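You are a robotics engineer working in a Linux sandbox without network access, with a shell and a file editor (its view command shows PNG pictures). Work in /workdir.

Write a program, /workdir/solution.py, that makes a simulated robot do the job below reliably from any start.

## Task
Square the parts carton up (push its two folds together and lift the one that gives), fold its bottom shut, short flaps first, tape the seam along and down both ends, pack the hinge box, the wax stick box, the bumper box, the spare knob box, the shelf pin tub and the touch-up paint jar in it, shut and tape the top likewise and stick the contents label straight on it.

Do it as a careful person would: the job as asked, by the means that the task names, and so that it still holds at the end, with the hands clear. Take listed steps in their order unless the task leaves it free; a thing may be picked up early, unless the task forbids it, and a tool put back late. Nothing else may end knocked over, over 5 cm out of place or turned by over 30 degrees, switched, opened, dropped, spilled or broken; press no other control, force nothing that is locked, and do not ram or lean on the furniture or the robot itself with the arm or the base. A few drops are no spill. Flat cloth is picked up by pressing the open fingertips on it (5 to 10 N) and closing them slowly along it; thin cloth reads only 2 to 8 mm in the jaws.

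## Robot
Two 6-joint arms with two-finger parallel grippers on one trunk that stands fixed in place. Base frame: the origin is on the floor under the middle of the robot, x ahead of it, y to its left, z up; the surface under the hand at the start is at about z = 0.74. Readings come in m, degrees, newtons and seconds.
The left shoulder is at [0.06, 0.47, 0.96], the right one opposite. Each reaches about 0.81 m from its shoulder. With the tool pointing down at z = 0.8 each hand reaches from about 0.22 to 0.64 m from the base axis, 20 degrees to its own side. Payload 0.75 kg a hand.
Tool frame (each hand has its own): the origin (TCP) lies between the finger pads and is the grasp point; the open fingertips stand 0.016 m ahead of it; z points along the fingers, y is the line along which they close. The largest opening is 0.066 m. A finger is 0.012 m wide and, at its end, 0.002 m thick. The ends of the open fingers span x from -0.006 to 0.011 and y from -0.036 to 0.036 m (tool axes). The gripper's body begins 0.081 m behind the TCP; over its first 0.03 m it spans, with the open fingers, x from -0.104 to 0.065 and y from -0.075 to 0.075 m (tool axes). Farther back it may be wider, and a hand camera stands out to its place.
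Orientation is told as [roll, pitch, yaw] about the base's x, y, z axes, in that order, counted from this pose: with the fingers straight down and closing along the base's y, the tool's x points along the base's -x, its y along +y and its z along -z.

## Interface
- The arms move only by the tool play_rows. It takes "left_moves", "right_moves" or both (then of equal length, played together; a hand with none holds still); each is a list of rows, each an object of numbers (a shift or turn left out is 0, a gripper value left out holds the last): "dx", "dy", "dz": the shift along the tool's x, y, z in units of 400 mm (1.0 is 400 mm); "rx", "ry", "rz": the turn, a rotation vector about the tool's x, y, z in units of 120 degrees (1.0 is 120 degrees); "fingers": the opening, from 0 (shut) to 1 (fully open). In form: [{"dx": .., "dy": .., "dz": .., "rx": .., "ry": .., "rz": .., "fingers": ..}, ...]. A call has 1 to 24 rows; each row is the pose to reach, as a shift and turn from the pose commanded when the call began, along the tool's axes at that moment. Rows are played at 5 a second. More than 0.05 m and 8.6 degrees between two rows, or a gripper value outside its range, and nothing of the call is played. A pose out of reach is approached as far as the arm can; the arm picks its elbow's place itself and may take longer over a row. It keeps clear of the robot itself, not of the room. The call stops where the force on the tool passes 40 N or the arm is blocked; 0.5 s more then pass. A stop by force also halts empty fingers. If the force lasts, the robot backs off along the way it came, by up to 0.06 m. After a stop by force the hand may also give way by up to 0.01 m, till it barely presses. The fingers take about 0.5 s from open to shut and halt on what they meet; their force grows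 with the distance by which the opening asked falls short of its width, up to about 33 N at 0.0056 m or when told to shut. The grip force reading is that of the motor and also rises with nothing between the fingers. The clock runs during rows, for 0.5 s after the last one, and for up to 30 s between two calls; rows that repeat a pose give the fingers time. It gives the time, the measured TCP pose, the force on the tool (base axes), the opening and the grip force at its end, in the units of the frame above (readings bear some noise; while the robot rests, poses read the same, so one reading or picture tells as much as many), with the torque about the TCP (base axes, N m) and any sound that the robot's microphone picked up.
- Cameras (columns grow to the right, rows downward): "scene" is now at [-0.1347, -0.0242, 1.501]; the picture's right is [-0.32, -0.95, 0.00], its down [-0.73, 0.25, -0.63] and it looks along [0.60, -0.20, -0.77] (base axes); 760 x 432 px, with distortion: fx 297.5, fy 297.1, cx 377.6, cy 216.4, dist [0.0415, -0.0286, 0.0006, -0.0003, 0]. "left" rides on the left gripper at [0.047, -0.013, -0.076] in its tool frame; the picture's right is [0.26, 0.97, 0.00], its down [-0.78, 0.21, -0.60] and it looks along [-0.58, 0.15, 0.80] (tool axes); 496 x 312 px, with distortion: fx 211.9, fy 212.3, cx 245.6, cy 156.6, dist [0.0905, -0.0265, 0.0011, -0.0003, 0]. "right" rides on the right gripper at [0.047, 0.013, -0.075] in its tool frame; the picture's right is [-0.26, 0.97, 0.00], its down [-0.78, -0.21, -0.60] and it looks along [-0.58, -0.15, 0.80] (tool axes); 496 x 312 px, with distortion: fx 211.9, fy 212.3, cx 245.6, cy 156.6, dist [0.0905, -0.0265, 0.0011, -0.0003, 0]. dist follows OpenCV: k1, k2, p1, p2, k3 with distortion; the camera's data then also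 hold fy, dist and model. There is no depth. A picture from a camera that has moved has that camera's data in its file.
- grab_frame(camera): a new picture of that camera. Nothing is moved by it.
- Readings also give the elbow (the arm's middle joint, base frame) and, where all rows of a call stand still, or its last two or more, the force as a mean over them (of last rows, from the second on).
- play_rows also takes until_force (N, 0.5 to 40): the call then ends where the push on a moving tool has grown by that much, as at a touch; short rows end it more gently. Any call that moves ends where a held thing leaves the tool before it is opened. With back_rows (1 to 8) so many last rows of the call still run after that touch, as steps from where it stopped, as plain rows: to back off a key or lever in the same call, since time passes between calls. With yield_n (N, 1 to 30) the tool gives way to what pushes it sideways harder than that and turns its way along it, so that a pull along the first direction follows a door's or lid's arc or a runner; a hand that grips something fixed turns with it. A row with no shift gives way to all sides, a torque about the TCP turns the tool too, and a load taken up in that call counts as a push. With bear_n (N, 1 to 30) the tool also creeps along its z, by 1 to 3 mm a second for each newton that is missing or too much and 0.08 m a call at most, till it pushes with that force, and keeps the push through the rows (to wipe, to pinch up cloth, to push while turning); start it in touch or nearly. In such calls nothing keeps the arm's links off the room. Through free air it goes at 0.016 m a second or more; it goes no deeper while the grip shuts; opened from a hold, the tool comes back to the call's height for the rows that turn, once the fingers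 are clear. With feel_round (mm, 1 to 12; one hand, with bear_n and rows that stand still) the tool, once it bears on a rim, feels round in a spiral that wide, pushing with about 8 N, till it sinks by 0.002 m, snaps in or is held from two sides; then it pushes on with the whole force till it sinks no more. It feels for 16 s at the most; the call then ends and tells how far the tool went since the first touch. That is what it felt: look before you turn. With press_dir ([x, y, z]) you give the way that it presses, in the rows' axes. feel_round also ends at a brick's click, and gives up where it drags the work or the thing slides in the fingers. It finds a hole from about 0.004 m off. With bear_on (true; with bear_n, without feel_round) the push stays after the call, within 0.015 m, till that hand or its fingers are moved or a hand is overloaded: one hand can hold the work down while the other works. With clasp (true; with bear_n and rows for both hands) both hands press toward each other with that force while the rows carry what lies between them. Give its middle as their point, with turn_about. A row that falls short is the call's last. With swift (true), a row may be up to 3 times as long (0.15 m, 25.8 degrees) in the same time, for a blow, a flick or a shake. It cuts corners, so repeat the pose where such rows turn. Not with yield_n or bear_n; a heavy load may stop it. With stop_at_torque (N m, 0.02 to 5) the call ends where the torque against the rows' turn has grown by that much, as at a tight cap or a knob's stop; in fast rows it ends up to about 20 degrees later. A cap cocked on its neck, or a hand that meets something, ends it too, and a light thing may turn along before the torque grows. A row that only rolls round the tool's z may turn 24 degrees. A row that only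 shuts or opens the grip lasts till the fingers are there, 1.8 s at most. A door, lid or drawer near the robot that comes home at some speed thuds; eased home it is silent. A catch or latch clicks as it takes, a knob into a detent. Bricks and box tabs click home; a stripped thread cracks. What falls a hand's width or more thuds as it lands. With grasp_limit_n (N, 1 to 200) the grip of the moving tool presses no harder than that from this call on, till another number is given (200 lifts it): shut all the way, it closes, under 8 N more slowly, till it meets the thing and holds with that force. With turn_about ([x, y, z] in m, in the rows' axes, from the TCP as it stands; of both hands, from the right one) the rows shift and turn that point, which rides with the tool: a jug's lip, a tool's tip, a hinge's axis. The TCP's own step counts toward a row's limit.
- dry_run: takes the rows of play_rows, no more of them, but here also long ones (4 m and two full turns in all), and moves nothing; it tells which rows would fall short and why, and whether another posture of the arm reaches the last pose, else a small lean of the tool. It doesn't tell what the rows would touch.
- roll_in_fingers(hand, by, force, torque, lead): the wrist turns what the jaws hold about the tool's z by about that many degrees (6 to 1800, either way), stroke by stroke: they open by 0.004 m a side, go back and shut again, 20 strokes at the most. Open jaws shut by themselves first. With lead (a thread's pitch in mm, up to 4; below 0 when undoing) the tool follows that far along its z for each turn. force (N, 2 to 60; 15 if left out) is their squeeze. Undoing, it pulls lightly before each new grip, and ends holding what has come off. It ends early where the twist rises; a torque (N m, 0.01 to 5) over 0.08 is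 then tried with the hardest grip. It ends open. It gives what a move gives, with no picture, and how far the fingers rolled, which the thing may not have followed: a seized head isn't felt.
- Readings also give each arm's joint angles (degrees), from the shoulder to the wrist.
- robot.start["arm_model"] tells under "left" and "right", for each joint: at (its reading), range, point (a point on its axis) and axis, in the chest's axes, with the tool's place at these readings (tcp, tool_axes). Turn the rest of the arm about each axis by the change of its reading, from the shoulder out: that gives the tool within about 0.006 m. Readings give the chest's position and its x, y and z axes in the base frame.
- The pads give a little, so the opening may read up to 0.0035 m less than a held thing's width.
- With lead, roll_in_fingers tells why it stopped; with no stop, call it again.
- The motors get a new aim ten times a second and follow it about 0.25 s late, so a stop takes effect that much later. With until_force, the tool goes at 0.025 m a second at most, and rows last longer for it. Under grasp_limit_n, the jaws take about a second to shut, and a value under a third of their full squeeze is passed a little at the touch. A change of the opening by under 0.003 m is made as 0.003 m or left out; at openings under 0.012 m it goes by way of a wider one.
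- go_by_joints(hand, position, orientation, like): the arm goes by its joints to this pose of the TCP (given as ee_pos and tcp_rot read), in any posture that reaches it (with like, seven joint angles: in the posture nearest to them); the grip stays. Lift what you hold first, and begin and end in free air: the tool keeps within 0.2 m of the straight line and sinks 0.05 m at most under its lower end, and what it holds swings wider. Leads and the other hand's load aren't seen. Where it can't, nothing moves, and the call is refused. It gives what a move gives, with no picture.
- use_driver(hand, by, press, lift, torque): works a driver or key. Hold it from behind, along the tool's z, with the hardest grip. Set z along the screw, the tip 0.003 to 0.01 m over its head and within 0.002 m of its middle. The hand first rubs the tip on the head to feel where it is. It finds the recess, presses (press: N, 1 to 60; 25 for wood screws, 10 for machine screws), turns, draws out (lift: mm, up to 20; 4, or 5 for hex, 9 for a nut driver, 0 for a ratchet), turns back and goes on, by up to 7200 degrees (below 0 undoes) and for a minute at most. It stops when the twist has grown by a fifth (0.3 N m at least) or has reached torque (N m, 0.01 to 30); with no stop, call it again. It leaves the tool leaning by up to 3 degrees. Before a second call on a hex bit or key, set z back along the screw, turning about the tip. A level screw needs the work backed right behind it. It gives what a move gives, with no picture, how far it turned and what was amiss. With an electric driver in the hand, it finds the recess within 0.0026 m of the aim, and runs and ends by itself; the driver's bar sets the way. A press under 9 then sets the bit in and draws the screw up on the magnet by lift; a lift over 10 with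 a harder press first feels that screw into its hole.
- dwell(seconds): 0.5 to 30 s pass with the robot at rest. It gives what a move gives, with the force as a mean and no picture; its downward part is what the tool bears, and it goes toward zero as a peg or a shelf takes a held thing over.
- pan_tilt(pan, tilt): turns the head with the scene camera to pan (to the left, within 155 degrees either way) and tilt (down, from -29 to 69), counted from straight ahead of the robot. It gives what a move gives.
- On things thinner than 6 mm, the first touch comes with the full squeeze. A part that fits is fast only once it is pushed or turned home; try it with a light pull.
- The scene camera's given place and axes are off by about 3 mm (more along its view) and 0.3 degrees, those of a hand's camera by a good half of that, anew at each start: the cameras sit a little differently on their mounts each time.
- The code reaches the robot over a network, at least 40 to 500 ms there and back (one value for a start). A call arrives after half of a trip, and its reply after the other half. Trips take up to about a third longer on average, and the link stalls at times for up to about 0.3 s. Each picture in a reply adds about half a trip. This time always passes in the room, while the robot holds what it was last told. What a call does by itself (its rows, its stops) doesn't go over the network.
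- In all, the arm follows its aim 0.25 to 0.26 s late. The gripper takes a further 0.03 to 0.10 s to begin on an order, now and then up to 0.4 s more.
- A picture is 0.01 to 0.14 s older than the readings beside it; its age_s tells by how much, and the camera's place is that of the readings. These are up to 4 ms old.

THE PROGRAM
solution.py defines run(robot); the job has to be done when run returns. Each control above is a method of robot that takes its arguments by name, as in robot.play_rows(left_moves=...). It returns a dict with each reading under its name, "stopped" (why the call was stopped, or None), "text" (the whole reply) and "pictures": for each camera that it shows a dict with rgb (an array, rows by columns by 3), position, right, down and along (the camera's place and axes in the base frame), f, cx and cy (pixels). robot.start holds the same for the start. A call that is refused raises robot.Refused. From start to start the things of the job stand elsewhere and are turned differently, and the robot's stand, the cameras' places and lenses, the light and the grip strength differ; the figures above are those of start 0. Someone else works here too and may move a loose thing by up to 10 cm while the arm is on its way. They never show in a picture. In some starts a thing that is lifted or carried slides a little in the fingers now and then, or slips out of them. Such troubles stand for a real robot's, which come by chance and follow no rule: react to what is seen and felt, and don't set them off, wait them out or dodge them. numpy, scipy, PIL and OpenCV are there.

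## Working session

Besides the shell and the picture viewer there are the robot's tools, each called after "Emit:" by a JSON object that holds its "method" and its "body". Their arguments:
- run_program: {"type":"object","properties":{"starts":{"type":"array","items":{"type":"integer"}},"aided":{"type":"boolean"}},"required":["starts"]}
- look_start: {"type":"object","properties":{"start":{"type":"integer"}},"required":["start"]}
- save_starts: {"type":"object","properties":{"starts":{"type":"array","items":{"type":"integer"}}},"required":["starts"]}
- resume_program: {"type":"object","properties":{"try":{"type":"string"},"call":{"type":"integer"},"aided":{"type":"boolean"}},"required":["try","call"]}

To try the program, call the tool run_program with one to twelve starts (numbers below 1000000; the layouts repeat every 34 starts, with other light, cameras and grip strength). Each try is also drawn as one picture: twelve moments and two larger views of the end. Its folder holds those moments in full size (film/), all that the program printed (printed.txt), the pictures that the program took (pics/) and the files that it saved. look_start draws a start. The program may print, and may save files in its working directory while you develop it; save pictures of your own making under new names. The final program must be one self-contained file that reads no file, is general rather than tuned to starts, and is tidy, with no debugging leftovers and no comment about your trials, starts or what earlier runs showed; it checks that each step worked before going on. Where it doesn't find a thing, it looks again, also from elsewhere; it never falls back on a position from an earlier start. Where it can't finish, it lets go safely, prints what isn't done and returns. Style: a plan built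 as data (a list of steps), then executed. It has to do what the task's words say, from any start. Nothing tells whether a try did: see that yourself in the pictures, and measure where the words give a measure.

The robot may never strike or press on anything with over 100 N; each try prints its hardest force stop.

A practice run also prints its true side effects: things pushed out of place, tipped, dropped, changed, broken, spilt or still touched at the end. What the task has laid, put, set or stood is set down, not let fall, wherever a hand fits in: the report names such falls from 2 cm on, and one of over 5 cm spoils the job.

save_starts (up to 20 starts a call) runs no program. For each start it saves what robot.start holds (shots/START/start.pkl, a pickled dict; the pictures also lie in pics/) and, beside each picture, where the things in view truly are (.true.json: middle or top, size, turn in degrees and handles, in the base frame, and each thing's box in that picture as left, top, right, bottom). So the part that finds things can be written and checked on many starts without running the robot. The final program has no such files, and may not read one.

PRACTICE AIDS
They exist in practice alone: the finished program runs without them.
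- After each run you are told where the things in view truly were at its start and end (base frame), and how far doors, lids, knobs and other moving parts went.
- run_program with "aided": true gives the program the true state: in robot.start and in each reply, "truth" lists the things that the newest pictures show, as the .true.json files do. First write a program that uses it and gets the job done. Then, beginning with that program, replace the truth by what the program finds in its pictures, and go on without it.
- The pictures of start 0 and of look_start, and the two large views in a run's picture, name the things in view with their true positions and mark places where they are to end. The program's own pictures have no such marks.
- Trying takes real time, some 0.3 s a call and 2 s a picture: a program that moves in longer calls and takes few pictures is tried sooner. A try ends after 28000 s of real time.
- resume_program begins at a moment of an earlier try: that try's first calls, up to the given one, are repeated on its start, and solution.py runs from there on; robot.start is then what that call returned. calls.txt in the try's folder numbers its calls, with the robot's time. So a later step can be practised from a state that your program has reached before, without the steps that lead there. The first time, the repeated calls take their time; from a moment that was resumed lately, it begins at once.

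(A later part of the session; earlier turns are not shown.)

```bash
cd /workdir && sed -n 1,420p src/skills.py
```

```text
# ---------------------------------------------------------------- getting one's bearings

class Surveyor(Planner):
    lifted = False

    def __init__(self, robot):
        super().__init__(robot)
        self.head, self.items, self.packed, self.carried = None, {}, [], {}
        self.carton = self.placed = self.placed_for = None
        self.awkward = dict.fromkeys(ITEMS, 0)

    def scene(self, pan=-10, tilt=52):
        if self.head != (pan, tilt):
            self.call("pan_tilt", pan=pan, tilt=tilt)
            self.call("dwell", seconds=0.5)
            self.head = pan, tilt
        return self.look("scene")

    def rest(self, *hands):
        """Take the arms out of the head camera's view, unless they hold or press something."""
        for hand in hands or HANDS:
            busy = self.held[hand] is not None or self.arm[hand].push.any()
            if not busy and np.linalg.norm(self.target(hand)[0] - REST[hand][0]) > 0.03:
                self.transfer(hand, ik(hand, *REST[hand]))

    def calibrate(self):
        """Find the errors of the joints, mounts and cameras from views of the taped rectangle."""
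        self.swing(REST, {L: 1, R: 1})
        shots = [("scene", self.scene(*head), None) for head in ((-50, 58), (15, 50), (-20, 52))]
        mark = find_mark(shots[-1][1])
        for hand in HANDS:
            for p, angles in CALIBRATION_POSES[hand]:
                self.swing({hand: (vec(*p), aim(*angles))})
                self.call("dwell", seconds=0.5)
                shots.append((hand, self.picture(hand), self.arm[hand].q))
            self.swing({hand: REST[hand]})
        fit, support = fit_calibration(shots, mark)
        print(support, fit["mark"])  # DEV
        if min(support[L], support[R]) < 3:
            raise Trouble("the hand cameras see too little of the marked work place")
        self.use_calibration(fit)

    def use_calibration(self, fit):
        self.fit = fit  # DEV
        MOUNT.update(fit["mount"])
        self.camera_fix, self.mark = fit["camera"], vec(*fit["mark"], TABLE)
        for hand, arm in self.arm.items():
            arm.goal, arm.offset = arm.goal + fit["offset"][hand], fit["offset"][hand]
        self.things["back of the bench"] = [block(self.mark + vec(0.32, 1.0, 0.14), (0.2, 0.7, 0.28))]

    def map_bench(self):
        self.rest()
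        views = [self.scene(35), self.scene(10)]
        self.clutter = Clutter(views, self.mark)
        return views[-1]

    def survey(self):
        """Find all the things of the job, and the bare places on the bench."""
        view = self.map_bench()
        self.things["card"] = [find_card(view, self.mark)]
        self.see_feeder()
        self.note_items(view, ITEMS)
        self.see_gun()
        self.see_flat()
        missing = [name for name in ITEMS if name not in self.items]
        if missing:
            raise Trouble(f"cannot find the {missing[0]}")

    def search(self, what, find, fit, pans):
        """Find a thing with the head camera, if need be from other directions and with the arms out of the way."""
        for pan, least in zip(pans, (0.72, 0.66, 0.6)):
            view = self.scene(pan)
            thing, score = find(view)
            thing, share = fit(thing, [view])
            check(self, what, thing, score, share)  # DEV
            if score > 0.3 and share > least:
                return thing
            self.rest()
        raise Trouble(f"cannot find the {what}")

    def see_feeder(self):
        self.feeder = self.search("label", lambda view: find_label(view, (0.35, self.mark[1] + 0.17), (0.8, self.mark[1] + 0.65)),
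                                  fit_label, (0, 10, -10))
        self.things.update(feeder=self.feeder.blocks(), label=self.feeder.label_blocks())
        return self.feeder

    def see_gun(self):
        self.gun = self.search("tape gun", lambda view: find_gun(view, (0.18, -1.05), (0.85, self.mark[1] - 0.1)), fit_gun, (-35, -45, -25))
        self.things["gun"] = self.gun.blocks()
        return self.gun

    def see_flat(self):
        """Find the carton lying flat or, once its fold has been lifted, opened by any angle."""
        if self.lifted:
            view = self.scene(-20)
            tube, share = max((fit_carton(lying_tube(self.flat, angle), [view]) for angle in (85, 65, 45, 22)), key=lambda fit: fit[1])
            check(self, "carton", tube, share)  # DEV
            if share > 0.8 and tube.shear < 80:
                self.flat, self.things["carton"] = flattened(tube), tube.blocks()
                return self.flat
        self.flat = self.search("flat carton", lambda view: find_flat(view, (0.12, -0.85), (0.8, 0.2)), fit_flat, (-20, -30, -10))
        self.things["carton"] = self.flat.blocks()
        return self.flat

    def note_item(self, item):
        self.items[item.name], self.things[item.name] = item, item.blocks()

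    def all_but(self, name):
        """The blocks of the things that an item can neither be in nor on."""
        return self.blocks((name, "robot", "bench", "label", "carton"))

    def note_items(self, view, names):
        """Note where the picture shows the items, unless they are seen, or may be hidden, where they are known to be."""
        for name in names:
            known = self.items.get(name)
            item, sure = find_item(name, view, self.mark + vec(-0.18, -0.05, 0), (0.72, 0.8), self.all_but(name))
            check(self, name, item, sure, filling(known, view) if known else -1)  # DEV
            if known is not None and (np.linalg.norm(item.foot - known.foot) < 0.012 or likeness(known, view) > min(sure, 0.45)
                                      or view.sees(known.points(), self.blocks((name, "bench"))).mean() < 0.4):
                continue
            if sure > (0.3 if item.round else 0.13):
                self.note_item(item)


# ---------------------------------------------------------------- moving the items

class Handler(Surveyor):
    @staticmethod
    def pick_way(item, grip):
        p, axes = placed(grip, item.foot, rot(Z, item.yaw))
        return [(p - back * axes[:, 2], axes) for back in (0.08, 0.035, 0)] + [(p + 0.06 * Z, axes)]

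    def rate_grip(self, hand, item, grip):
        return self.rate(hand, self.pick_way(item, grip), item.fingers(0.02), (item.name, "bench"))

    def ranked_grips(self, hand, item, grips):
        """(rating, the item as seen from the end that is gripped, grip), best first."""
        options = [(min(self.rate_grip(hand, held, grip), 0.014) - 0.004 * (1 + grip[1][2, 2]) - 0.02 * (1 - grip[1][1, 1])
                    - 0.00001 * abs(wrap(held.yaw)), held, grip) for held in item.symmetries() for grip in grips]
        return sorted(options, key=lambda option: -option[0])

    def see_item(self, hand, known):
        """Find an item with a hand's camera, near where it is known to be."""
        view = self.look(hand)
        seen, sure = find_item(known.name, view, known.foot - 0.13, known.foot + 0.13, self.all_but(known.name))
        check(self, known.name, seen, sure, filling(known, view))  # DEV
        if (sure < 0.25 or np.linalg.norm(seen.foot - known.foot) > 0.04) and filling(known, view) > 0.7:
            seen = Item(known.name, known.foot, known.yaw, known.size)
        elif sure < 0.2:
            raise Missing(f"the {known.name} is not where it was")
        self.note_item(seen)
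        return seen

    def pick(self, hand, name, choose):
        """Pick an item up; choose(item) gives the item as it is to be gripped, and the grip."""
        for _ in range(4):
            item, grip = choose(self.items[name])
            self.make_ready(hand, self.pick_way(item, grip), 1)
            self.settle(hand)
            seen = self.see_item(hand, self.items[name])
            seen.yaw = item.yaw + (0 if item.round else wrap(seen.yaw - item.yaw, 90 if name == KNOB else 180))
            if np.linalg.norm(seen.foot - item.foot) < 0.012 and abs(seen.yaw - item.yaw) < 12:
                break
        else:
            raise Trouble(f"the {name} does not keep its place")
        _, near, at, up = self.pick_way(seen, grip)
        slant = seen.size[1] * (1 / grip[1][1, 1] - 1) * 1.6
        self.go(hand, *near, fingers=seen.fingers(0.02 + slant))
        self.settle(hand)
        self.go(hand, *at, step=0.012)
        self.settle(hand, 0.003, 1)
        show(self, hand, 'pick')  # DEV
        width = self.grip(hand, 0)
        print('  width', width)  # DEV
        if not -0.006 < width - seen.size[1] < 0.006 + slant:
            self.grip(hand, 1)
            self.go(hand, *up)
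            raise Trouble(f"the fingers missed the {name}")
        del self.things[name]
        self.held[hand], self.arm[hand].load, self.carried[hand] = seen.balls(grip), (0.6, np.zeros(3)), (seen, grip)
        self.go(hand, *up, step=0.02)
        self.check_holding(hand, seen.size[1])
        return seen, grip

    def check_holding(self, hand, width):
        if self.arm[hand].opening < width - 0.01:
            self.let_go(hand)
            raise Slipped(f"something slipped out of the {hand} hand")

    def set_down(self, hand, item, grip):
        hover, near, at, up = self.pick_way(item, grip)
        self.make_ready(hand, [up, at, hover])
        self.go(hand, *raised(at, 0.015))
        self.settle(hand)
        self.check_holding(hand, item.size[1])
        self.go(hand, *raised(at, -0.002), step=0.008)
        self.let_go(hand)
        self.grip(hand, (self.arm[hand].opening + 0.014) / FULL_OPENING)
        self.trace({hand: [near, hover]})
        self.note_item(item)

    def can_be_packed(self, item):
        return self.ranked_grips(L, item, packing_grips(item)[:1])[0][0] > 0.006

    def free_spot(self, hand, item, grip, places, yaws, margin, suits):
        """The item at the first of the places where it can be set down, and which suits it."""
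        stack = stacked(self.blocks((item.name, "bench")))
        for place in places:
            for yaw in yaws:
                spot = Item(item.name, place, yaw, item.size)
                outline = np.vstack([spot.points(), place + np.outer((1, -1), heading(yaw + 90)) * (item.size[1] / 2 + 0.009)])
                if (self.clutter.room(outline) > margin and distances(outline, stack).min() > 0.025
                        and self.rate_grip(hand, spot, grip) > 0.008 and suits(spot)):
                    return spot
        return None

    def move_item(self, hand, name, grips, *where):
        """Bring an item to a free spot; the arguments after its grips are those of free_spot."""
        spots = []

        def choose(item):
            for rating, held, grip in self.ranked_grips(hand, item, grips(item))[:8]:
                spots.append(rating > 0.002 - 0.003 * min(self.awkward[name], 3) and self.free_spot(hand, held, grip, *where))
                if spots[-1]:
                    print('  grip', hand, round(rating, 4), round(held.yaw), turn_of(grip[1] @ DOWN).round(), spots[-1].foot, spots[-1].yaw)  # DEV
                    return held, grip
            self.awkward[name] += 1
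            raise OutOfReach(f"the {hand} hand finds no grip on the {name}")

        _, grip = self.pick(hand, name, choose)
        self.set_down(hand, spots[-1], grip)

    def aside(self):
        """The items that stand out of the way of the work on the carton."""
        return [item for item in self.items.values() if item.foot[1] > 0.30]

    def leaves_all_in_reach(self, spot):
        known, self.things[spot.name] = self.things[spot.name], spot.blocks()
        near = [item for item in self.aside() if item.name != spot.name and np.linalg.norm(item.foot - spot.foot) < 0.17]
        good = all(map(self.can_be_packed, [spot] + near))
        self.things[spot.name] = known
        return good

    def bring_nearer(self, name):
        """Bring an item that the left hand cannot take well to the middle of the bench."""
        self.map_bench()
        item = self.items[name]
        ways = [(R, square_grips, 0.004), (L, slanting_grips, 0), (R, slanting_grips, 0)]
        hand, grips, _ = max(ways, key=lambda way: self.ranked_grips(way[0], item, way[1](item))[0][0] + way[2])
        middle = vec(0.36, 0.02, TABLE) if hand == R else vec(0.42, 0.1, TABLE)
        places = sorted((middle + vec(x, y, 0) for x in np.arange(-0.08, 0.14, 0.02) for y in np.arange(-0.1, 0.16, 0.02)),
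                        key=lambda p: np.linalg.norm(p - middle))
        self.move_item(hand, name, grips, places, (0, 180, 40, -140, -45, 135, 90, -90), 0.012,
                       lambda spot: self.ranked_grips(L, spot, square_grips(spot))[0][0] > 0.01)
        if hand == R:
            self.rest(R)

    def set_aside(self, name):
        item = self.items[name]
        if self.ranked_grips(L, item, square_grips(item))[0][0] < 0.007:
            self.bring_nearer(name)
        places = [vec(x, y, TABLE) for x in np.arange(0.28, 0.54, 0.015) for y in np.arange(0.315, 0.72, 0.005)]
        places = sorted((p for p in places if self.clutter.room([p]) > 0.03), key=lambda p: 0.03 * p[1] + 0.01 * p[0] - self.clutter.room([p]))
        self.move_item(L, name, square_grips, places, (0, 180), 0.003, self.leaves_all_in_reach)

    def clear_one(self):
        """Set aside the nearest item that is in the way of the work on the carton."""
        waiting = [item for item in self.items.values() if item not in self.aside()]
        if waiting:
            self.set_aside(min(waiting, key=lambda item: (self.awkward[item.name], np.linalg.norm(item.foot - MOUNT[L][0]))).name)
            self.note_items(self.scene(10), [item.name for item in self.items.values() if item not in self.aside()])


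# ---------------------------------------------------------------- squaring and carrying the carton

NOT_CARTON = ("carton", "bench")
CLASP_FINGERS, SHUT = {L: 0, R: 0.85}, {L: 0, R: 0}


class Erector(Handler):
    def note_carton(self, carton):
        self.carton, self.things["carton"] = carton, carton.blocks()
        return carton

    def see_carton(self):
        for pan, least in ((-10, 0.8), (-10, 0.8), (5, 0.78), (-25, 0.76)):
            view = self.scene(pan)
            carton, share = fit_carton(self.carton, [view])
            if share < 0.85:
                other, its_share = find_carton(self.carton, view)
                if its_share > share + 0.1 * (np.linalg.norm(other.centre - carton.centre) > 0.02):
                    carton, share = other, its_share
            check(self, "carton", carton, share)  # DEV
            if share > least:
                return self.note_carton(carton)
            self.rest()
        raise Trouble(f"cannot find the carton {self.carton.stance}")

    def get_ready(self, see, ways, fingers):
        """Bring the hands to the first poses of ways(thing), and again if the thing has been moved meanwhile."""
        thing = see()
        for _ in range(4):
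            planned = ways(thing)
            for hand in planned:
                self.make_ready(hand, planned[hand], fingers[hand])
            thing = see()
            if all(np.linalg.norm(ways(thing)[hand][0][0] - planned[hand][0][0]) < 0.012 for hand in planned):
                for hand in planned:
                    if np.linalg.norm(self.target(hand)[0] - planned[hand][0][0]) > 0.02:
                        self.make_ready(hand, planned[hand], fingers[hand])
                return thing
        raise Trouble("the carton does not keep its place")

    def squaring_ratings(self, flat):
        tube = lying_tube(flat)
        yield self.clearance(flat.surface()) - 0.005
        yield self.clearance(Carton(flat.at(-0.145), flat.yaw, LYING, shear=-45).surface()) - 0.005
        left, right = squaring_ways(flat)
        yield self.rate(L, left, 0, NOT_CARTON)
        yield self.rate(R, sum(right, []), 1, NOT_CARTON)
        yield self.rate_both(joined(beside((tube.centre, tube.yaw, 90)), clasp(tube.centre, tube.yaw, 90)),
                             CLASP_FINGERS, NOT_CARTON)

    def slide_flat(self):
        """Drag the flat carton to where both hands can work on it."""
        rating, goal = best_of((Flat(*at) for at in places_round(0.39, -0.305, -90, (-0.048, 0.04, -0.06, 0.11), (0, 6, -6, 12, -12))),
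                          self.squaring_ratings, 0.012)
        print('  goal', goal.middle, goal.yaw)  # DEV
        for force in (10, 10, 12, 15, 18):
            flat = self.see_flat()
            there = np.linalg.norm(flat.middle - goal.middle) < 0.008 and abs(flat.yaw - goal.yaw) < 3
            if flat.angle > 10 or there and min(self.squaring_ratings(flat)) > min(rating, 0.008) - 0.006:
                return
            way = press_way(self.get_ready(self.see_flat, lambda flat: {R: press_way(flat, goal)}, {R: 1}), goal, force)
            self.trace({R: way[:3]}, step=0.015)
            self.trace({R: way[3:]}, step=0.015, turn=3)
        if min(self.squaring_ratings(self.see_flat())) < 0.003:
            raise Trouble("the flat carton does not slide to its place")

    def square(self):
        """Push the folds together, lift the right one and bend the carton past the square, so that it stays open."""
        def ways(flat):
            left, right = squaring_ways(flat)
            return {L: left, R: sum(right, [])}

        if self.flat.angle > 70:
            return
        left, (push, lift, over, back) = squaring_ways(self.get_ready(self.see_flat, ways, {L: 0, R: 1}))
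        self.trace({L: left[:1], R: push[:1]})
        for hand in HANDS:
            self.settle(hand)
        self.trace({L: left[1:2], R: push[1:2]}, step=0.015)
        self.trace({L: left[2:3], R: push[2:]}, step=0.006); show(self, L); show(self, R); carton(self)
        behind = {hand: (self.target(hand)[0] - self.pose(hand)[0]) @ self.flat.along for hand in HANDS}
        if self.flat.angle < 10 and behind[L] - behind[R] < 0.006:
            self.trace({L: left[1::-1], R: push[1::-1]}, step=0.012)
            raise Trouble("the hands do not bear on the carton's folds")
        self.lifted = True
        self.trace({R: lift}, step=0.01); show(self, R); carton(self)
        self.trace({L: left[3:]}); carton(self)
        self.trace({R: over}, step=0.015); show(self, R); carton(self)
        self.call("dwell", seconds=2)
        self.trace({R: back}, step=0.015); carton(self)

    def check_square(self):
        flat = self.see_flat()
        if flat.angle <= 70:
            raise Trouble("the carton does not stay open")
        self.note_carton(lying_tube(flat, flat.angle))

    def carry_ratings(self, K, goal):
        stages = carry_stages(K, goal)
        yield min(0.02, self.clearance(carried_surface(K, stages)) - 0.005) + max(0, 0.02 - self.clearance(K.surface()))
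        ways = carry_ways(stages)
        yield min(self.reach(hand, ways[hand]) for hand in HANDS) + 0.005
        yield self.rate_both({hand: way[5:] for hand, way in ways.items()}, CLASP_FINGERS, NOT_CARTON)

    def stands_well(self, ratings):
        K, placed = self.carton, self.placed
        if ratings == self.placed_for and np.linalg.norm(K.centre - placed.centre) < 0.015 and abs(K.yaw - placed.yaw) < 5:
            return True
        return all(rating > 0.005 for rating in ratings(K))

    def see_placed_carton(self):
        K = self.see_carton()
        if not self.stands_well(self.placed_for):
            raise Trouble("the carton is not where it was put")
        return K

    def relocate(self, ratings, places, stance, anyway=False):
        """Bring the carton to the best rated of the places, unless it stands well where it is."""
        K = goal = self.see_carton()
        if anyway or K.stance != stance or not self.stands_well(ratings):
            rating, goal = best_of((Carton(*at, stance, K.flaps if K.stance == stance else (0, 0)) for at in places),
                                   lambda goal: one_by_one(ratings(goal), self.carry_ratings(K, goal)), 0.014)
            if rating < -0.004:
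                raise OutOfReach("there is no place for the carton that both hands can reach")
            print('  goal', goal.centre, goal.yaw)  # DEV
            self.carry(goal)
        self.placed, self.placed_for = goal, ratings

    def carry(self, goal):
        """Clasp the carton between both hands, lift it, turn it about its length and set it down at the goal."""
        K = self.get_ready(self.see_carton, lambda K: carry_ways(carry_stages(K, goal)), CLASP_FINGERS)
        (first, *over, last), force = carry_stages(K, goal), CARRIES[K.stance, goal.stance].force
        self.trace(clasp(*first, gap=0.014))
        for hand in HANDS:
            self.settle(hand)
        self.trace(joined(clasp(*first, gap=0.001), clasp(*first, force=force)), step=0.007); show(self, L); show(self, R); carton(self)
        self.trace(clasp(*over[0], force=force), step=0.015); box_truth(self)
        self.trace(joined(*(clasp(*stage, force=force) for stage in over[1:])), step=0.015, turn=5); show(self, L); show(self, R); box_truth(self)
        self.trace(clasp(last[0] + 0.012 * Z, *last[1:], force=force), step=0.015)
        self.trace(clasp(last[0] - 0.004 * Z, *last[1:], force=force), step=0.006)
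        self.note_carton(goal)
        skew = 0.0
        for _ in range(3 if goal.stance == ON_FLAPS and goal.flaps[0] < 30 else 0):
            if abs(self.see_carton().shear) < 1.2:
                break
```

```bash
cd /workdir && sed -n 420,806p src/skills.py
```

```text
                break
            skew = np.clip(skew + self.carton.shear, -8, 8)
            self.trace(clasp(*last, force=force, skew=skew))
        self.trace(joined(clasp(*last, skew=skew), clasp(*last, gap=0.012, skew=skew), beside(last)), step=0.008)
        self.see_carton()


# ---------------------------------------------------------------- shutting and taping

FOLD_TO = {"short": 140, "long": 86}


class Sealer(Erector):
    jammed = gun_home = taped = None

    def closing_ratings(self, K):
        """Among other things the elbow should stay bent: in a stretched arm, the joints' friction reads as a great force."""
        yield self.clearance(K.surface()) - 0.005
        way = sum(tape_ways(K, GUN_GRIP), [])
        yield self.reach(R, way) - 0.005
        yield 0.001 * (min(np.degrees(ik(R, *pose[:2])[2] - ELBOW_LEAN) for pose in way) - 42)
        yield self.rate(L, side_hold_way(K), 0, NOT_CARTON)
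        holding = arm_balls(L, ik(L, *side_hold_way(K)[-1][:2]), 0)
        yield min(gap_between(holding, arm_balls(R, q, 0.022, GUN_HELD)) for q in postures_for(R, way[8:])[0][1][::2]) - 0.003
        held, self.held[R] = self.held[R], GUN_HELD
        rating = min(self.rate(R, part, 0.33, NOT_CARTON + ("gun",)) + spare for part, spare in ((way[:5], 0.016), (way[4:], 0)))
        self.held[R] = held
        yield rating
        yield self.rate(L, hold_way(K), 1, NOT_CARTON)
        for kind, angle in FOLD_TO.items():
            yield self.rate_both(flap_ways(K, kind, -20, angle), SHUT, NOT_CARTON)

    def bring_to_closing_place(self, stance):
        places = places_round(0.378, -0.125, -64, (-0.048, 0.03, -0.06, 0.035), (0, -4, 4, 8, -7))
        self.relocate(self.closing_ratings, places, stance, anyway=stance == ON_FLAPS and self.jammed == "short")

    def lag(self, hand):
        """How far the hand is from where it should be."""
        return float(np.linalg.norm(self.pose(hand)[0] - self.target(hand)[0]))

    def fold(self, kind):
        """Fold a pair of flaps far enough for their creases to set, and let them spring back."""
        if self.carton.flaps[1] > 30:
            return
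        top, self.jammed = FOLD_TO[kind], None
        K = self.get_ready(self.see_placed_carton, lambda K: dict(reversed(flap_ways(K, kind, -20, top).items())), SHUT)
        self.trace({hand: way[:1] for hand, way in flap_ways(K, kind, -20, top).items()})
        for hand in HANDS:
            self.settle(hand)
        for first, last in ((-20, 30), (30, 80), (80, top)):
            went = self.trace(flap_ways(K, kind, first, last), step=0.015); show(self, L); show(self, R); carton(self)
            if not went or last < 90 and max(map(self.lag, HANDS)) > 0.016:
                self.jammed = kind
                self.trace(flap_ways(K, kind, first, -20, 0))
                raise Trouble(f"the {kind} flaps jam")
        self.call("dwell", seconds=12 if kind == "short" else 3); carton(self)
        self.trace(flap_ways(K, kind, top, 55 if kind == "short" else 30, 0), step=0.015)
        self.trace({hand: [raised(self.target(hand), 0.05)] for hand in HANDS})
        self.note_carton(K.with_flaps(84, 0 if kind == "short" else 50))
        self.see_carton()

    def press(self, way, fingers):
        self.make_ready(L, way, fingers)
        self.settle(L)
        self.trace({L: way[1:]}, step=0.012); show(self, L, 'press'); carton(self)

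    def lift_off(self, hand):
        p, axes = self.target(hand)
        self.trace({hand: [(p + 0.01 * Z, axes), (p + 0.035 * Z - 0.025 * axes[:, 2], axes)]}, step=0.008)

    def gun_ways(self, gun, grip=GUN_GRIP):
        """The ways down to the gun and up with it, with the least tilt that the wrist allows."""
        for tilt in range(6, 24, 2):
            down, up = gun_way(gun, grip, tilt), raising_way(gun, grip, tilt)
            try:
                margin, path = postures_for(R, down + up)[0]
            except OutOfReach:
                continue
            if min(margin, *(joint_margin(q - self.arm[R].offset) for q in path)) > 2.5:
                print('  tilt', tilt)  # DEV
                return down, up
        raise OutOfReach("the right hand does not reach the tape gun")

    def take_gun(self):
        self.restore_gun()
        self.rest(R)
        gun = self.get_ready(self.see_gun, lambda gun: {R: sum(self.gun_ways(gun), [])}, {R: 0.7})
        self.settle(R)
        seen, share = fit_gun(gun, [self.look(R)]); check(self, "tape gun", seen, share)
        self.gun = seen if share > 0.5 else gun
        (above, near, at), up = self.gun_ways(self.gun)
        self.go(R, *near)
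        self.settle(R)
        self.go(R, *at, step=0.015)
        self.settle(R, 0.003, 1); show(self, R, 'gun')
        width = self.grip(R, 0); print('  gun', width, self.reply['right_grip_force'])
        if not 0.014 < width < 0.036:
            self.grip(R, 0.7)
            self.go(R, *above)
            raise Trouble("the fingers missed the tape gun's handle")
        del self.things["gun"]
        self.gun_home = self.gun
        self.hold_gun(GUN_GRIP)
        self.trace({R: up[:1]}, step=0.006); show(self, R); self.look(R); true_grip(self, GUN_GRIP)
        self.trace({R: up[1:-1]}, step=0.015); show(self, R); true_grip(self, GUN_GRIP)
        self.trace({R: up[-1:]}, step=0.015); show(self, R); true_grip(self, GUN_GRIP)

    def hold_gun(self, grip):
        self.gun_grip, self.held[R] = grip, in_tool(GUN_BALLS, grip)
        self.arm[R].load = 4.3, (vec(0.11, 0.01, 0) - grip[0]) @ grip[1]
        self.arm[R].point = (ROLLER - grip[0]) @ grip[1]

    def see_gun_in_hand(self):
        self.check_holding(R, 0.022)
        views = [self.look(R), self.scene(-25)]
        grip, share = fit_grip(GUN_RED, gun_edges, self.gun_grip, self.pose(R), views, (0.012, 0.006, 0.003))
        print('  gun grip', grip[0], turn_of(grip[1] @ GUN_GRIP[1].T).round(1), round(share, 2)); true_grip(self, self.gun_grip)  # DEV
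        if share < 0.3 or pivot_between(grip, self.gun_grip) < 6:
            grip = self.gun_grip[0] + (share > 0.3) * (grip[0] - self.gun_grip[0]) * X, self.gun_grip[1]
        self.hold_gun(grip)
        return grip

    def return_gun(self):
        down, up = self.gun_ways(self.gun)
        self.make_ready(R, (down + up)[::-1])
        grip = self.see_gun_in_hand()
        down, up = self.gun_ways(self.gun, grip if pivot_between(grip, GUN_GRIP) < 15 else (grip[0], GUN_GRIP[1]))
        self.go(R, *raised(up[-2], 0.015))
        self.settle(R)
        self.trace({R: up[-2::-1]}, step=0.012); show(self, R)
        self.let_go(R)
        self.trace({R: [between(up[0], down[-1], 0.5)]})
        self.grip(R, 0.7)
        self.trace({R: down[-2::-1]})
        self.things["gun"] = self.gun.blocks()

    def see_fallen_gun(self):
        self.rest(R)
        gun = self.search("tape gun", lambda view: find_fallen_gun(view, (0.15, self.mark[1] - 0.5), (0.8, 0.15)), fit_gun, (-35, -15, -50))
        self.things["gun"] = gun.blocks()
        return gun

    def righting_options(self, gun):
        """Goals and grips for the next move that brings the gun toward lying in its place: off its back, off its rim, or home."""
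        rolls = {0: [0], -90: [-28], 90: [28], 180: [-105, 105]}[gun.roll]
        places = [(self.gun_home.handle, self.gun_home.yaw)] * (gun.roll == 0) + places_round(
            0.39, self.mark[1] - 0.26, 0, (-0.036, 0.06, -0.03, 0.12), (0, 20, -20))[::5]
        for place, yaw in places:
            for turn, roll, flip, lean in product((0, 1), rolls, (180, 0), (0, 15, -15, 30, -30)):
                shortest = wrap(yaw - gun.yaw)
                yield Gun(place, gun.yaw + shortest - turn * np.copysign(360, shortest), roll), aim(gun.yaw, 90 + lean, flip)

    def righting_ratings(self, gun, goal, axes):
        down, along, away, guns = righting_way(gun, goal, axes)
        swept = np.vstack([each.at(GUN_HULL[::3]) for each in guns])
        stack = stacked(self.blocks(("gun", "bench")))
        yield distances(swept, stack).min() + max(0, 0.02 - distances(gun.at(GUN_HULL), stack).min())
        yield min(each.at(HUB)[1] for each in guns) - self.mark[1] + 0.43
        yield self.rate(R, down + along + away, 0.8, ("gun", "bench"))

    def restore_gun(self):
        """See that the gun lies as it did; if it has fallen, turn it onto its side and bring it back."""
        for _ in range(7 if self.gun_home else 0):
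            gun, home = self.see_fallen_gun(), self.gun_home
            if gun.roll == 0 and np.linalg.norm(gun.at(HUB) - home.at(HUB)) < 0.03 and abs(wrap(gun.yaw - home.yaw)) < 12:
                self.gun_home = None
                return
            rating, move = best_of(self.righting_options(gun), lambda move: self.righting_ratings(gun, *move), 0.008)
            if rating < -0.005:
                break
            print('  righting', move[0].handle, move[0].yaw, move[0].roll, turn_of(move[1] @ DOWN).round())  # DEV
            down, along, away, _ = righting_way(gun, *move)
            self.make_ready(R, down + along + away, 1)
            self.settle(R)
            self.trace({R: down[1:]}, step=0.015)
            if self.grip(R, 0) > 0.012:
                print('  gun', self.arm[R].opening)  # DEV
                self.arm[R].load = 4.3, np.zeros(3)
                self.trace({R: along}, step=0.015, turn=4); show(self, R)
            else:
                away = down[-2::-1]
            self.let_go(R)
            self.grip(R, 1)
            self.trace({R: away}, step=0.012)
            self.things["gun"] = move[0].blocks()
        if self.gun_home:
            raise Trouble("the tape gun is not back in its place")

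    def roll(self, K, first, last):
        """Lead the gun through these parts of its way along the carton."""
        grip = self.see_gun_in_hand()
        parts = tape_ways(K, grip)
        loose = first == 0 and (pivot_between(grip, GUN_GRIP) > 15 or np.linalg.norm(grip[0] - GUN_GRIP[0]) > 0.02)
        if loose or self.reach(R, sum(parts[first:], [])) < 0.002:
            raise Trouble("the tape gun has turned in the fingers")
        for number in range(first, last + 1):
            for point in parts[number]:
                self.trace({R: [point]}, step=0.01); print(self.n, gun_true(self, K, grip))
            if number in (0, 1, 3):
                self.settle(R)

    def tape(self):
        K = self.see_placed_carton()
        if self.taped == K.stance:
            return
        self.rest(L)
        self.take_gun()
        self.make_ready(R, sum(tape_ways(K, self.gun_grip), []))
        K = self.get_ready(self.see_placed_carton, lambda K: {L: hold_way(K)}, {L: 1})
        self.press(hold_way(K), 1)
        self.note_carton(K.with_flaps(90, 90))
        K = self.see_carton()
        self.roll(K, 0, 2)
        self.lift_off(L)
        self.press(side_hold_way(K), 0)
        self.roll(K, 3, 5)
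        self.taped = K.stance
        self.lift_off(L)
        self.return_gun()

    def check_tape(self):
        """Each hand's camera looks at its end of the strip."""
        self.rest(L)
        K = self.see_carton()
        for hand, side in ((R, 1), (L, -1)):
            view = self.view_from(hand, K.at(side * 0.27, 0, 0.12), K.at(side * 0.1, 0, -0.02))
            places = [(side * along, 0.002) for along in (0.01, 0.04, 0.07, 0.1)] + [(side * 0.124, up) for up in (-0.012, -0.022, -0.032)]
            print('  tape', [round(tape_contrast(view, K, side * .124, -d / 100), 1) for d in range(1, 8)])  # DEV
            if any(tape_contrast(view, K, *place) < 0.15 for place in places):
                self.taped = None
                raise Trouble("the tape does not run along the whole seam and down both ends")


# ---------------------------------------------------------------- packing and labelling

class Packer(Sealer):
    def rate_berth(self, K, item, grip):
        return self.rate(L, packing_way(K, item, grip), item.fingers(0.01), NOT_CARTON + (item.name,))

    def packing_ratings(self, K):
        yield self.clearance(K.surface()) - 0.005
        yield 0.008 + 0.3 * (self.clutter.bare_to - K.surface()[:, 1].max())
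        for item in map(self.items.get, BERTHS):
            yield max(self.rate_berth(K, item, grip) for grip in packing_grips(item))
        stage = carry_stages(K, K)[0]
        yield self.rate_both(joined(beside(stage), clasp(*stage)), CLASP_FINGERS, NOT_CARTON)

    def bring_to_packing_place(self):
        self.relocate(self.packing_ratings, places_round(0.36, 0, -78, (-0.048, 0.04, -0.075, 0.05), (0, 6, -6, 12, -12, 18)), UPRIGHT)

    def packing_grip(self, item):
        """The item as it is to be gripped, and the grip; None if the left hand cannot bring it from its place to its berth."""
        grips = [grip for grip in packing_grips(item) if self.rate_berth(self.carton, item, grip) > 0.002]
        options = [option for grip in grips for option in self.ranked_grips(L, item, [grip])[:1] if option[0] > 0]
        return max(options, key=lambda option: min(option[0], 0.005))[1:] if options else None

    def pack(self, name):
        def choose(item):
            choice = self.packing_grip(item)
            if choice is None:
                raise OutOfReach(f"the left hand cannot bring the {name} into the carton")
            return choice

        try:
            if self.packing_grip(self.items[name]) is None:
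                self.set_aside(name)
            self.put_in(*self.pick(L, name, choose))
        except Missing as trouble:
            print("Looking into the carton, as", trouble)
        K = self.carton
        share = share_inside(self.items[name], K, self.view_from(L, K.at(0, 0, 0.27), K.at(0, 0, -0.08))); print('  inside', share); in_carton(self, name)
        if share < 0.55:
            raise Trouble(f"the {name} is not in the carton")
        self.things.pop(name, None)
        self.packed.append(name)

    def lower_in(self, way):
        """Lower the held item between the flaps; if something is in the way, go up again."""
        self.go(L, *way[0])
        self.settle(L)
        for pose in way[1:3]:
            if not self.go(L, *pose, step=0.012) or self.lag(L) > 0.016:
                show(self, L, 'blocked')  # DEV
                self.go(L, vec(*self.target(L)[0][:2], way[0][0][2]), step=0.015)
                return False
            self.settle(L, 0.002, 2); show(self, L, 'in')
        return True

    def put_in(self, item, grip):
        for inset in (0.25, 0.45, 0.05):
            K = self.get_ready(self.see_placed_carton, lambda K: {L: packing_way(K, item, grip, inset)}, {L: None})
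            way = packing_way(K, item, grip, inset)
            self.check_holding(L, item.size[1])
            if self.lower_in(way):
                break
        else:
            raise Trouble(f"the way into the carton is blocked for the {item.name}")
        self.trace({L: way[3:]}, step=0.006)
        self.settle(L, 0.003, 1); show(self, L, 'at')
        self.check_holding(L, item.size[1])
        self.let_go(L)
        self.grip(L, item.fingers(0.01))
        self.go(L, *raised(way[-1], 0.03), step=0.012)
        self.go(L, *raised(way[-1], way[0][0][2] - way[-1][0][2]))


LABEL_TURNS = (-55, -60, -50, -65, -45, -70)


class Labeller(Packer):
    def rate_turn(self, K, turn):
        """How well the label can be brought onto the carton with the fingers turned so far from its length."""
        skip = NOT_CARTON + ("label",)
        return min(self.rate(L, laying_way(K, turn), 0, skip), self.rate(L, pinching_way(self.feeder, turn), 0.35, skip, K.blocks()) + 0.002)

    def label_ratings(self, K):
        yield self.clearance(K.surface()) - 0.005
        yield self.rate(R, dab_way(K, 0.046) + dab_way(K, -0.048), 0.7, NOT_CARTON)
        yield best_of(LABEL_TURNS, lambda turn: [self.rate_turn(K, turn)], 0.014)[0]

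    def take_label(self):
        """Put the carton where the label can be laid on it, and peel the label off the feeder."""
        if self.held[L] is not None:
            return
        self.rest()
        self.see_feeder()
        self.relocate(self.label_ratings, places_round(0.355, -0.15, -56, (-0.036, 0.03, -0.06, 0.065), (0, -5, 5, -10)), UPRIGHT)
        K = self.see_placed_carton()
        _, self.turn = best_of(LABEL_TURNS, lambda turn: [self.rate_turn(K, turn)], 0.014)
        feeder = self.get_ready(self.see_feeder, lambda feeder: {L: pinching_way(feeder, self.turn)}, {L: 0.35})
        _, near, at, *up = pinching_way(feeder, self.turn)
        self.go(L, *near)
        self.settle(L)
        self.go(L, *at, step=0.01)
        self.settle(L); show(self, L)
        self.grip(L, 0)
        self.trace({L: up}, step=0.008); label_true(self, K)
        del self.things["label"]
        self.held[L] = np.array([(0, 0, 0.02, 0.01)])

    def label_pivot(self):
        """How far the label has turned between the fingers."""
        p, axes = self.pose(L)
        for pan in (-10, 5, -25):
            pivot, share = fit_hanging_label(p + 0.016 * axes[:, 2], axes @ pinch_axes(0, self.turn).T, self.scene(pan))
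            print('  label pivot', pivot, share)  # DEV
            if share > 0.5:
                return pivot if abs(pivot) > 3 else 0.0
        self.let_go(L)
        self.grip(L, 0.35)
        raise Trouble("the label is not between the fingers")

    def lay_label(self):
        """Lay the label down; the right hand holds it there while the left one lets go."""
        K = self.get_ready(self.see_carton, lambda K: {L: laying_way(K, self.turn)}, {L: None}); label_true(self, K)
        way = laying_way(K, self.turn - self.label_pivot())
        self.go(L, *way[1])
        self.settle(L)
        self.trace({L: way[2:-2]}, step=0.005); label_true(self, K); show(self, L)
        self.make_ready(R, dab_way(K, 0.03), 0.7)
        self.settle(R)
        self.trace({R: dab_way(K, 0.03)[1:]}, step=0.01); label_true(self, K)
        self.let_go(L)
        self.grip(L, 0.15)
        self.trace({L: way[-2:-1]}, step=0.004)
        self.trace({L: way[-1:]}); label_true(self, K)

    def press_label(self):
        """Press the label on all along, and see that it lies straight on the carton."""
        K = self.carton
        self.rest(L)
        if self.arm[R].push.any():
            self.trace({R: dab_way(K, 0.03)[1:2]}, step=0.012)
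        else:
            self.make_ready(R, dab_way(K, 0.046), 0.7)
        for along in (0.046, 0, -0.025, -0.048):
            _, over, on = dab_way(K, along)
            self.trace({R: [over, on]}, step=0.012); label_true(self, K)
            self.trace({R: [over]}, step=0.012)
        self.trace({R: dab_way(K, along)[:1]})
        self.rest()
        K = self.see_carton(); label_true(self, K)
        top = K.at(0, 0, 0.002)
        label = self.search("label on the carton", lambda view: find_label(view, top - 0.12, top + 0.12, top[2], K.yaw), fit_label, (-10, 5, -25))
        print('  label at', (label.middle - top) @ rot(Z, K.yaw), label.yaw - K.yaw)  # DEV
        if abs(label.yaw - K.yaw) > 6:
            raise Trouble("the label is not straight")
```

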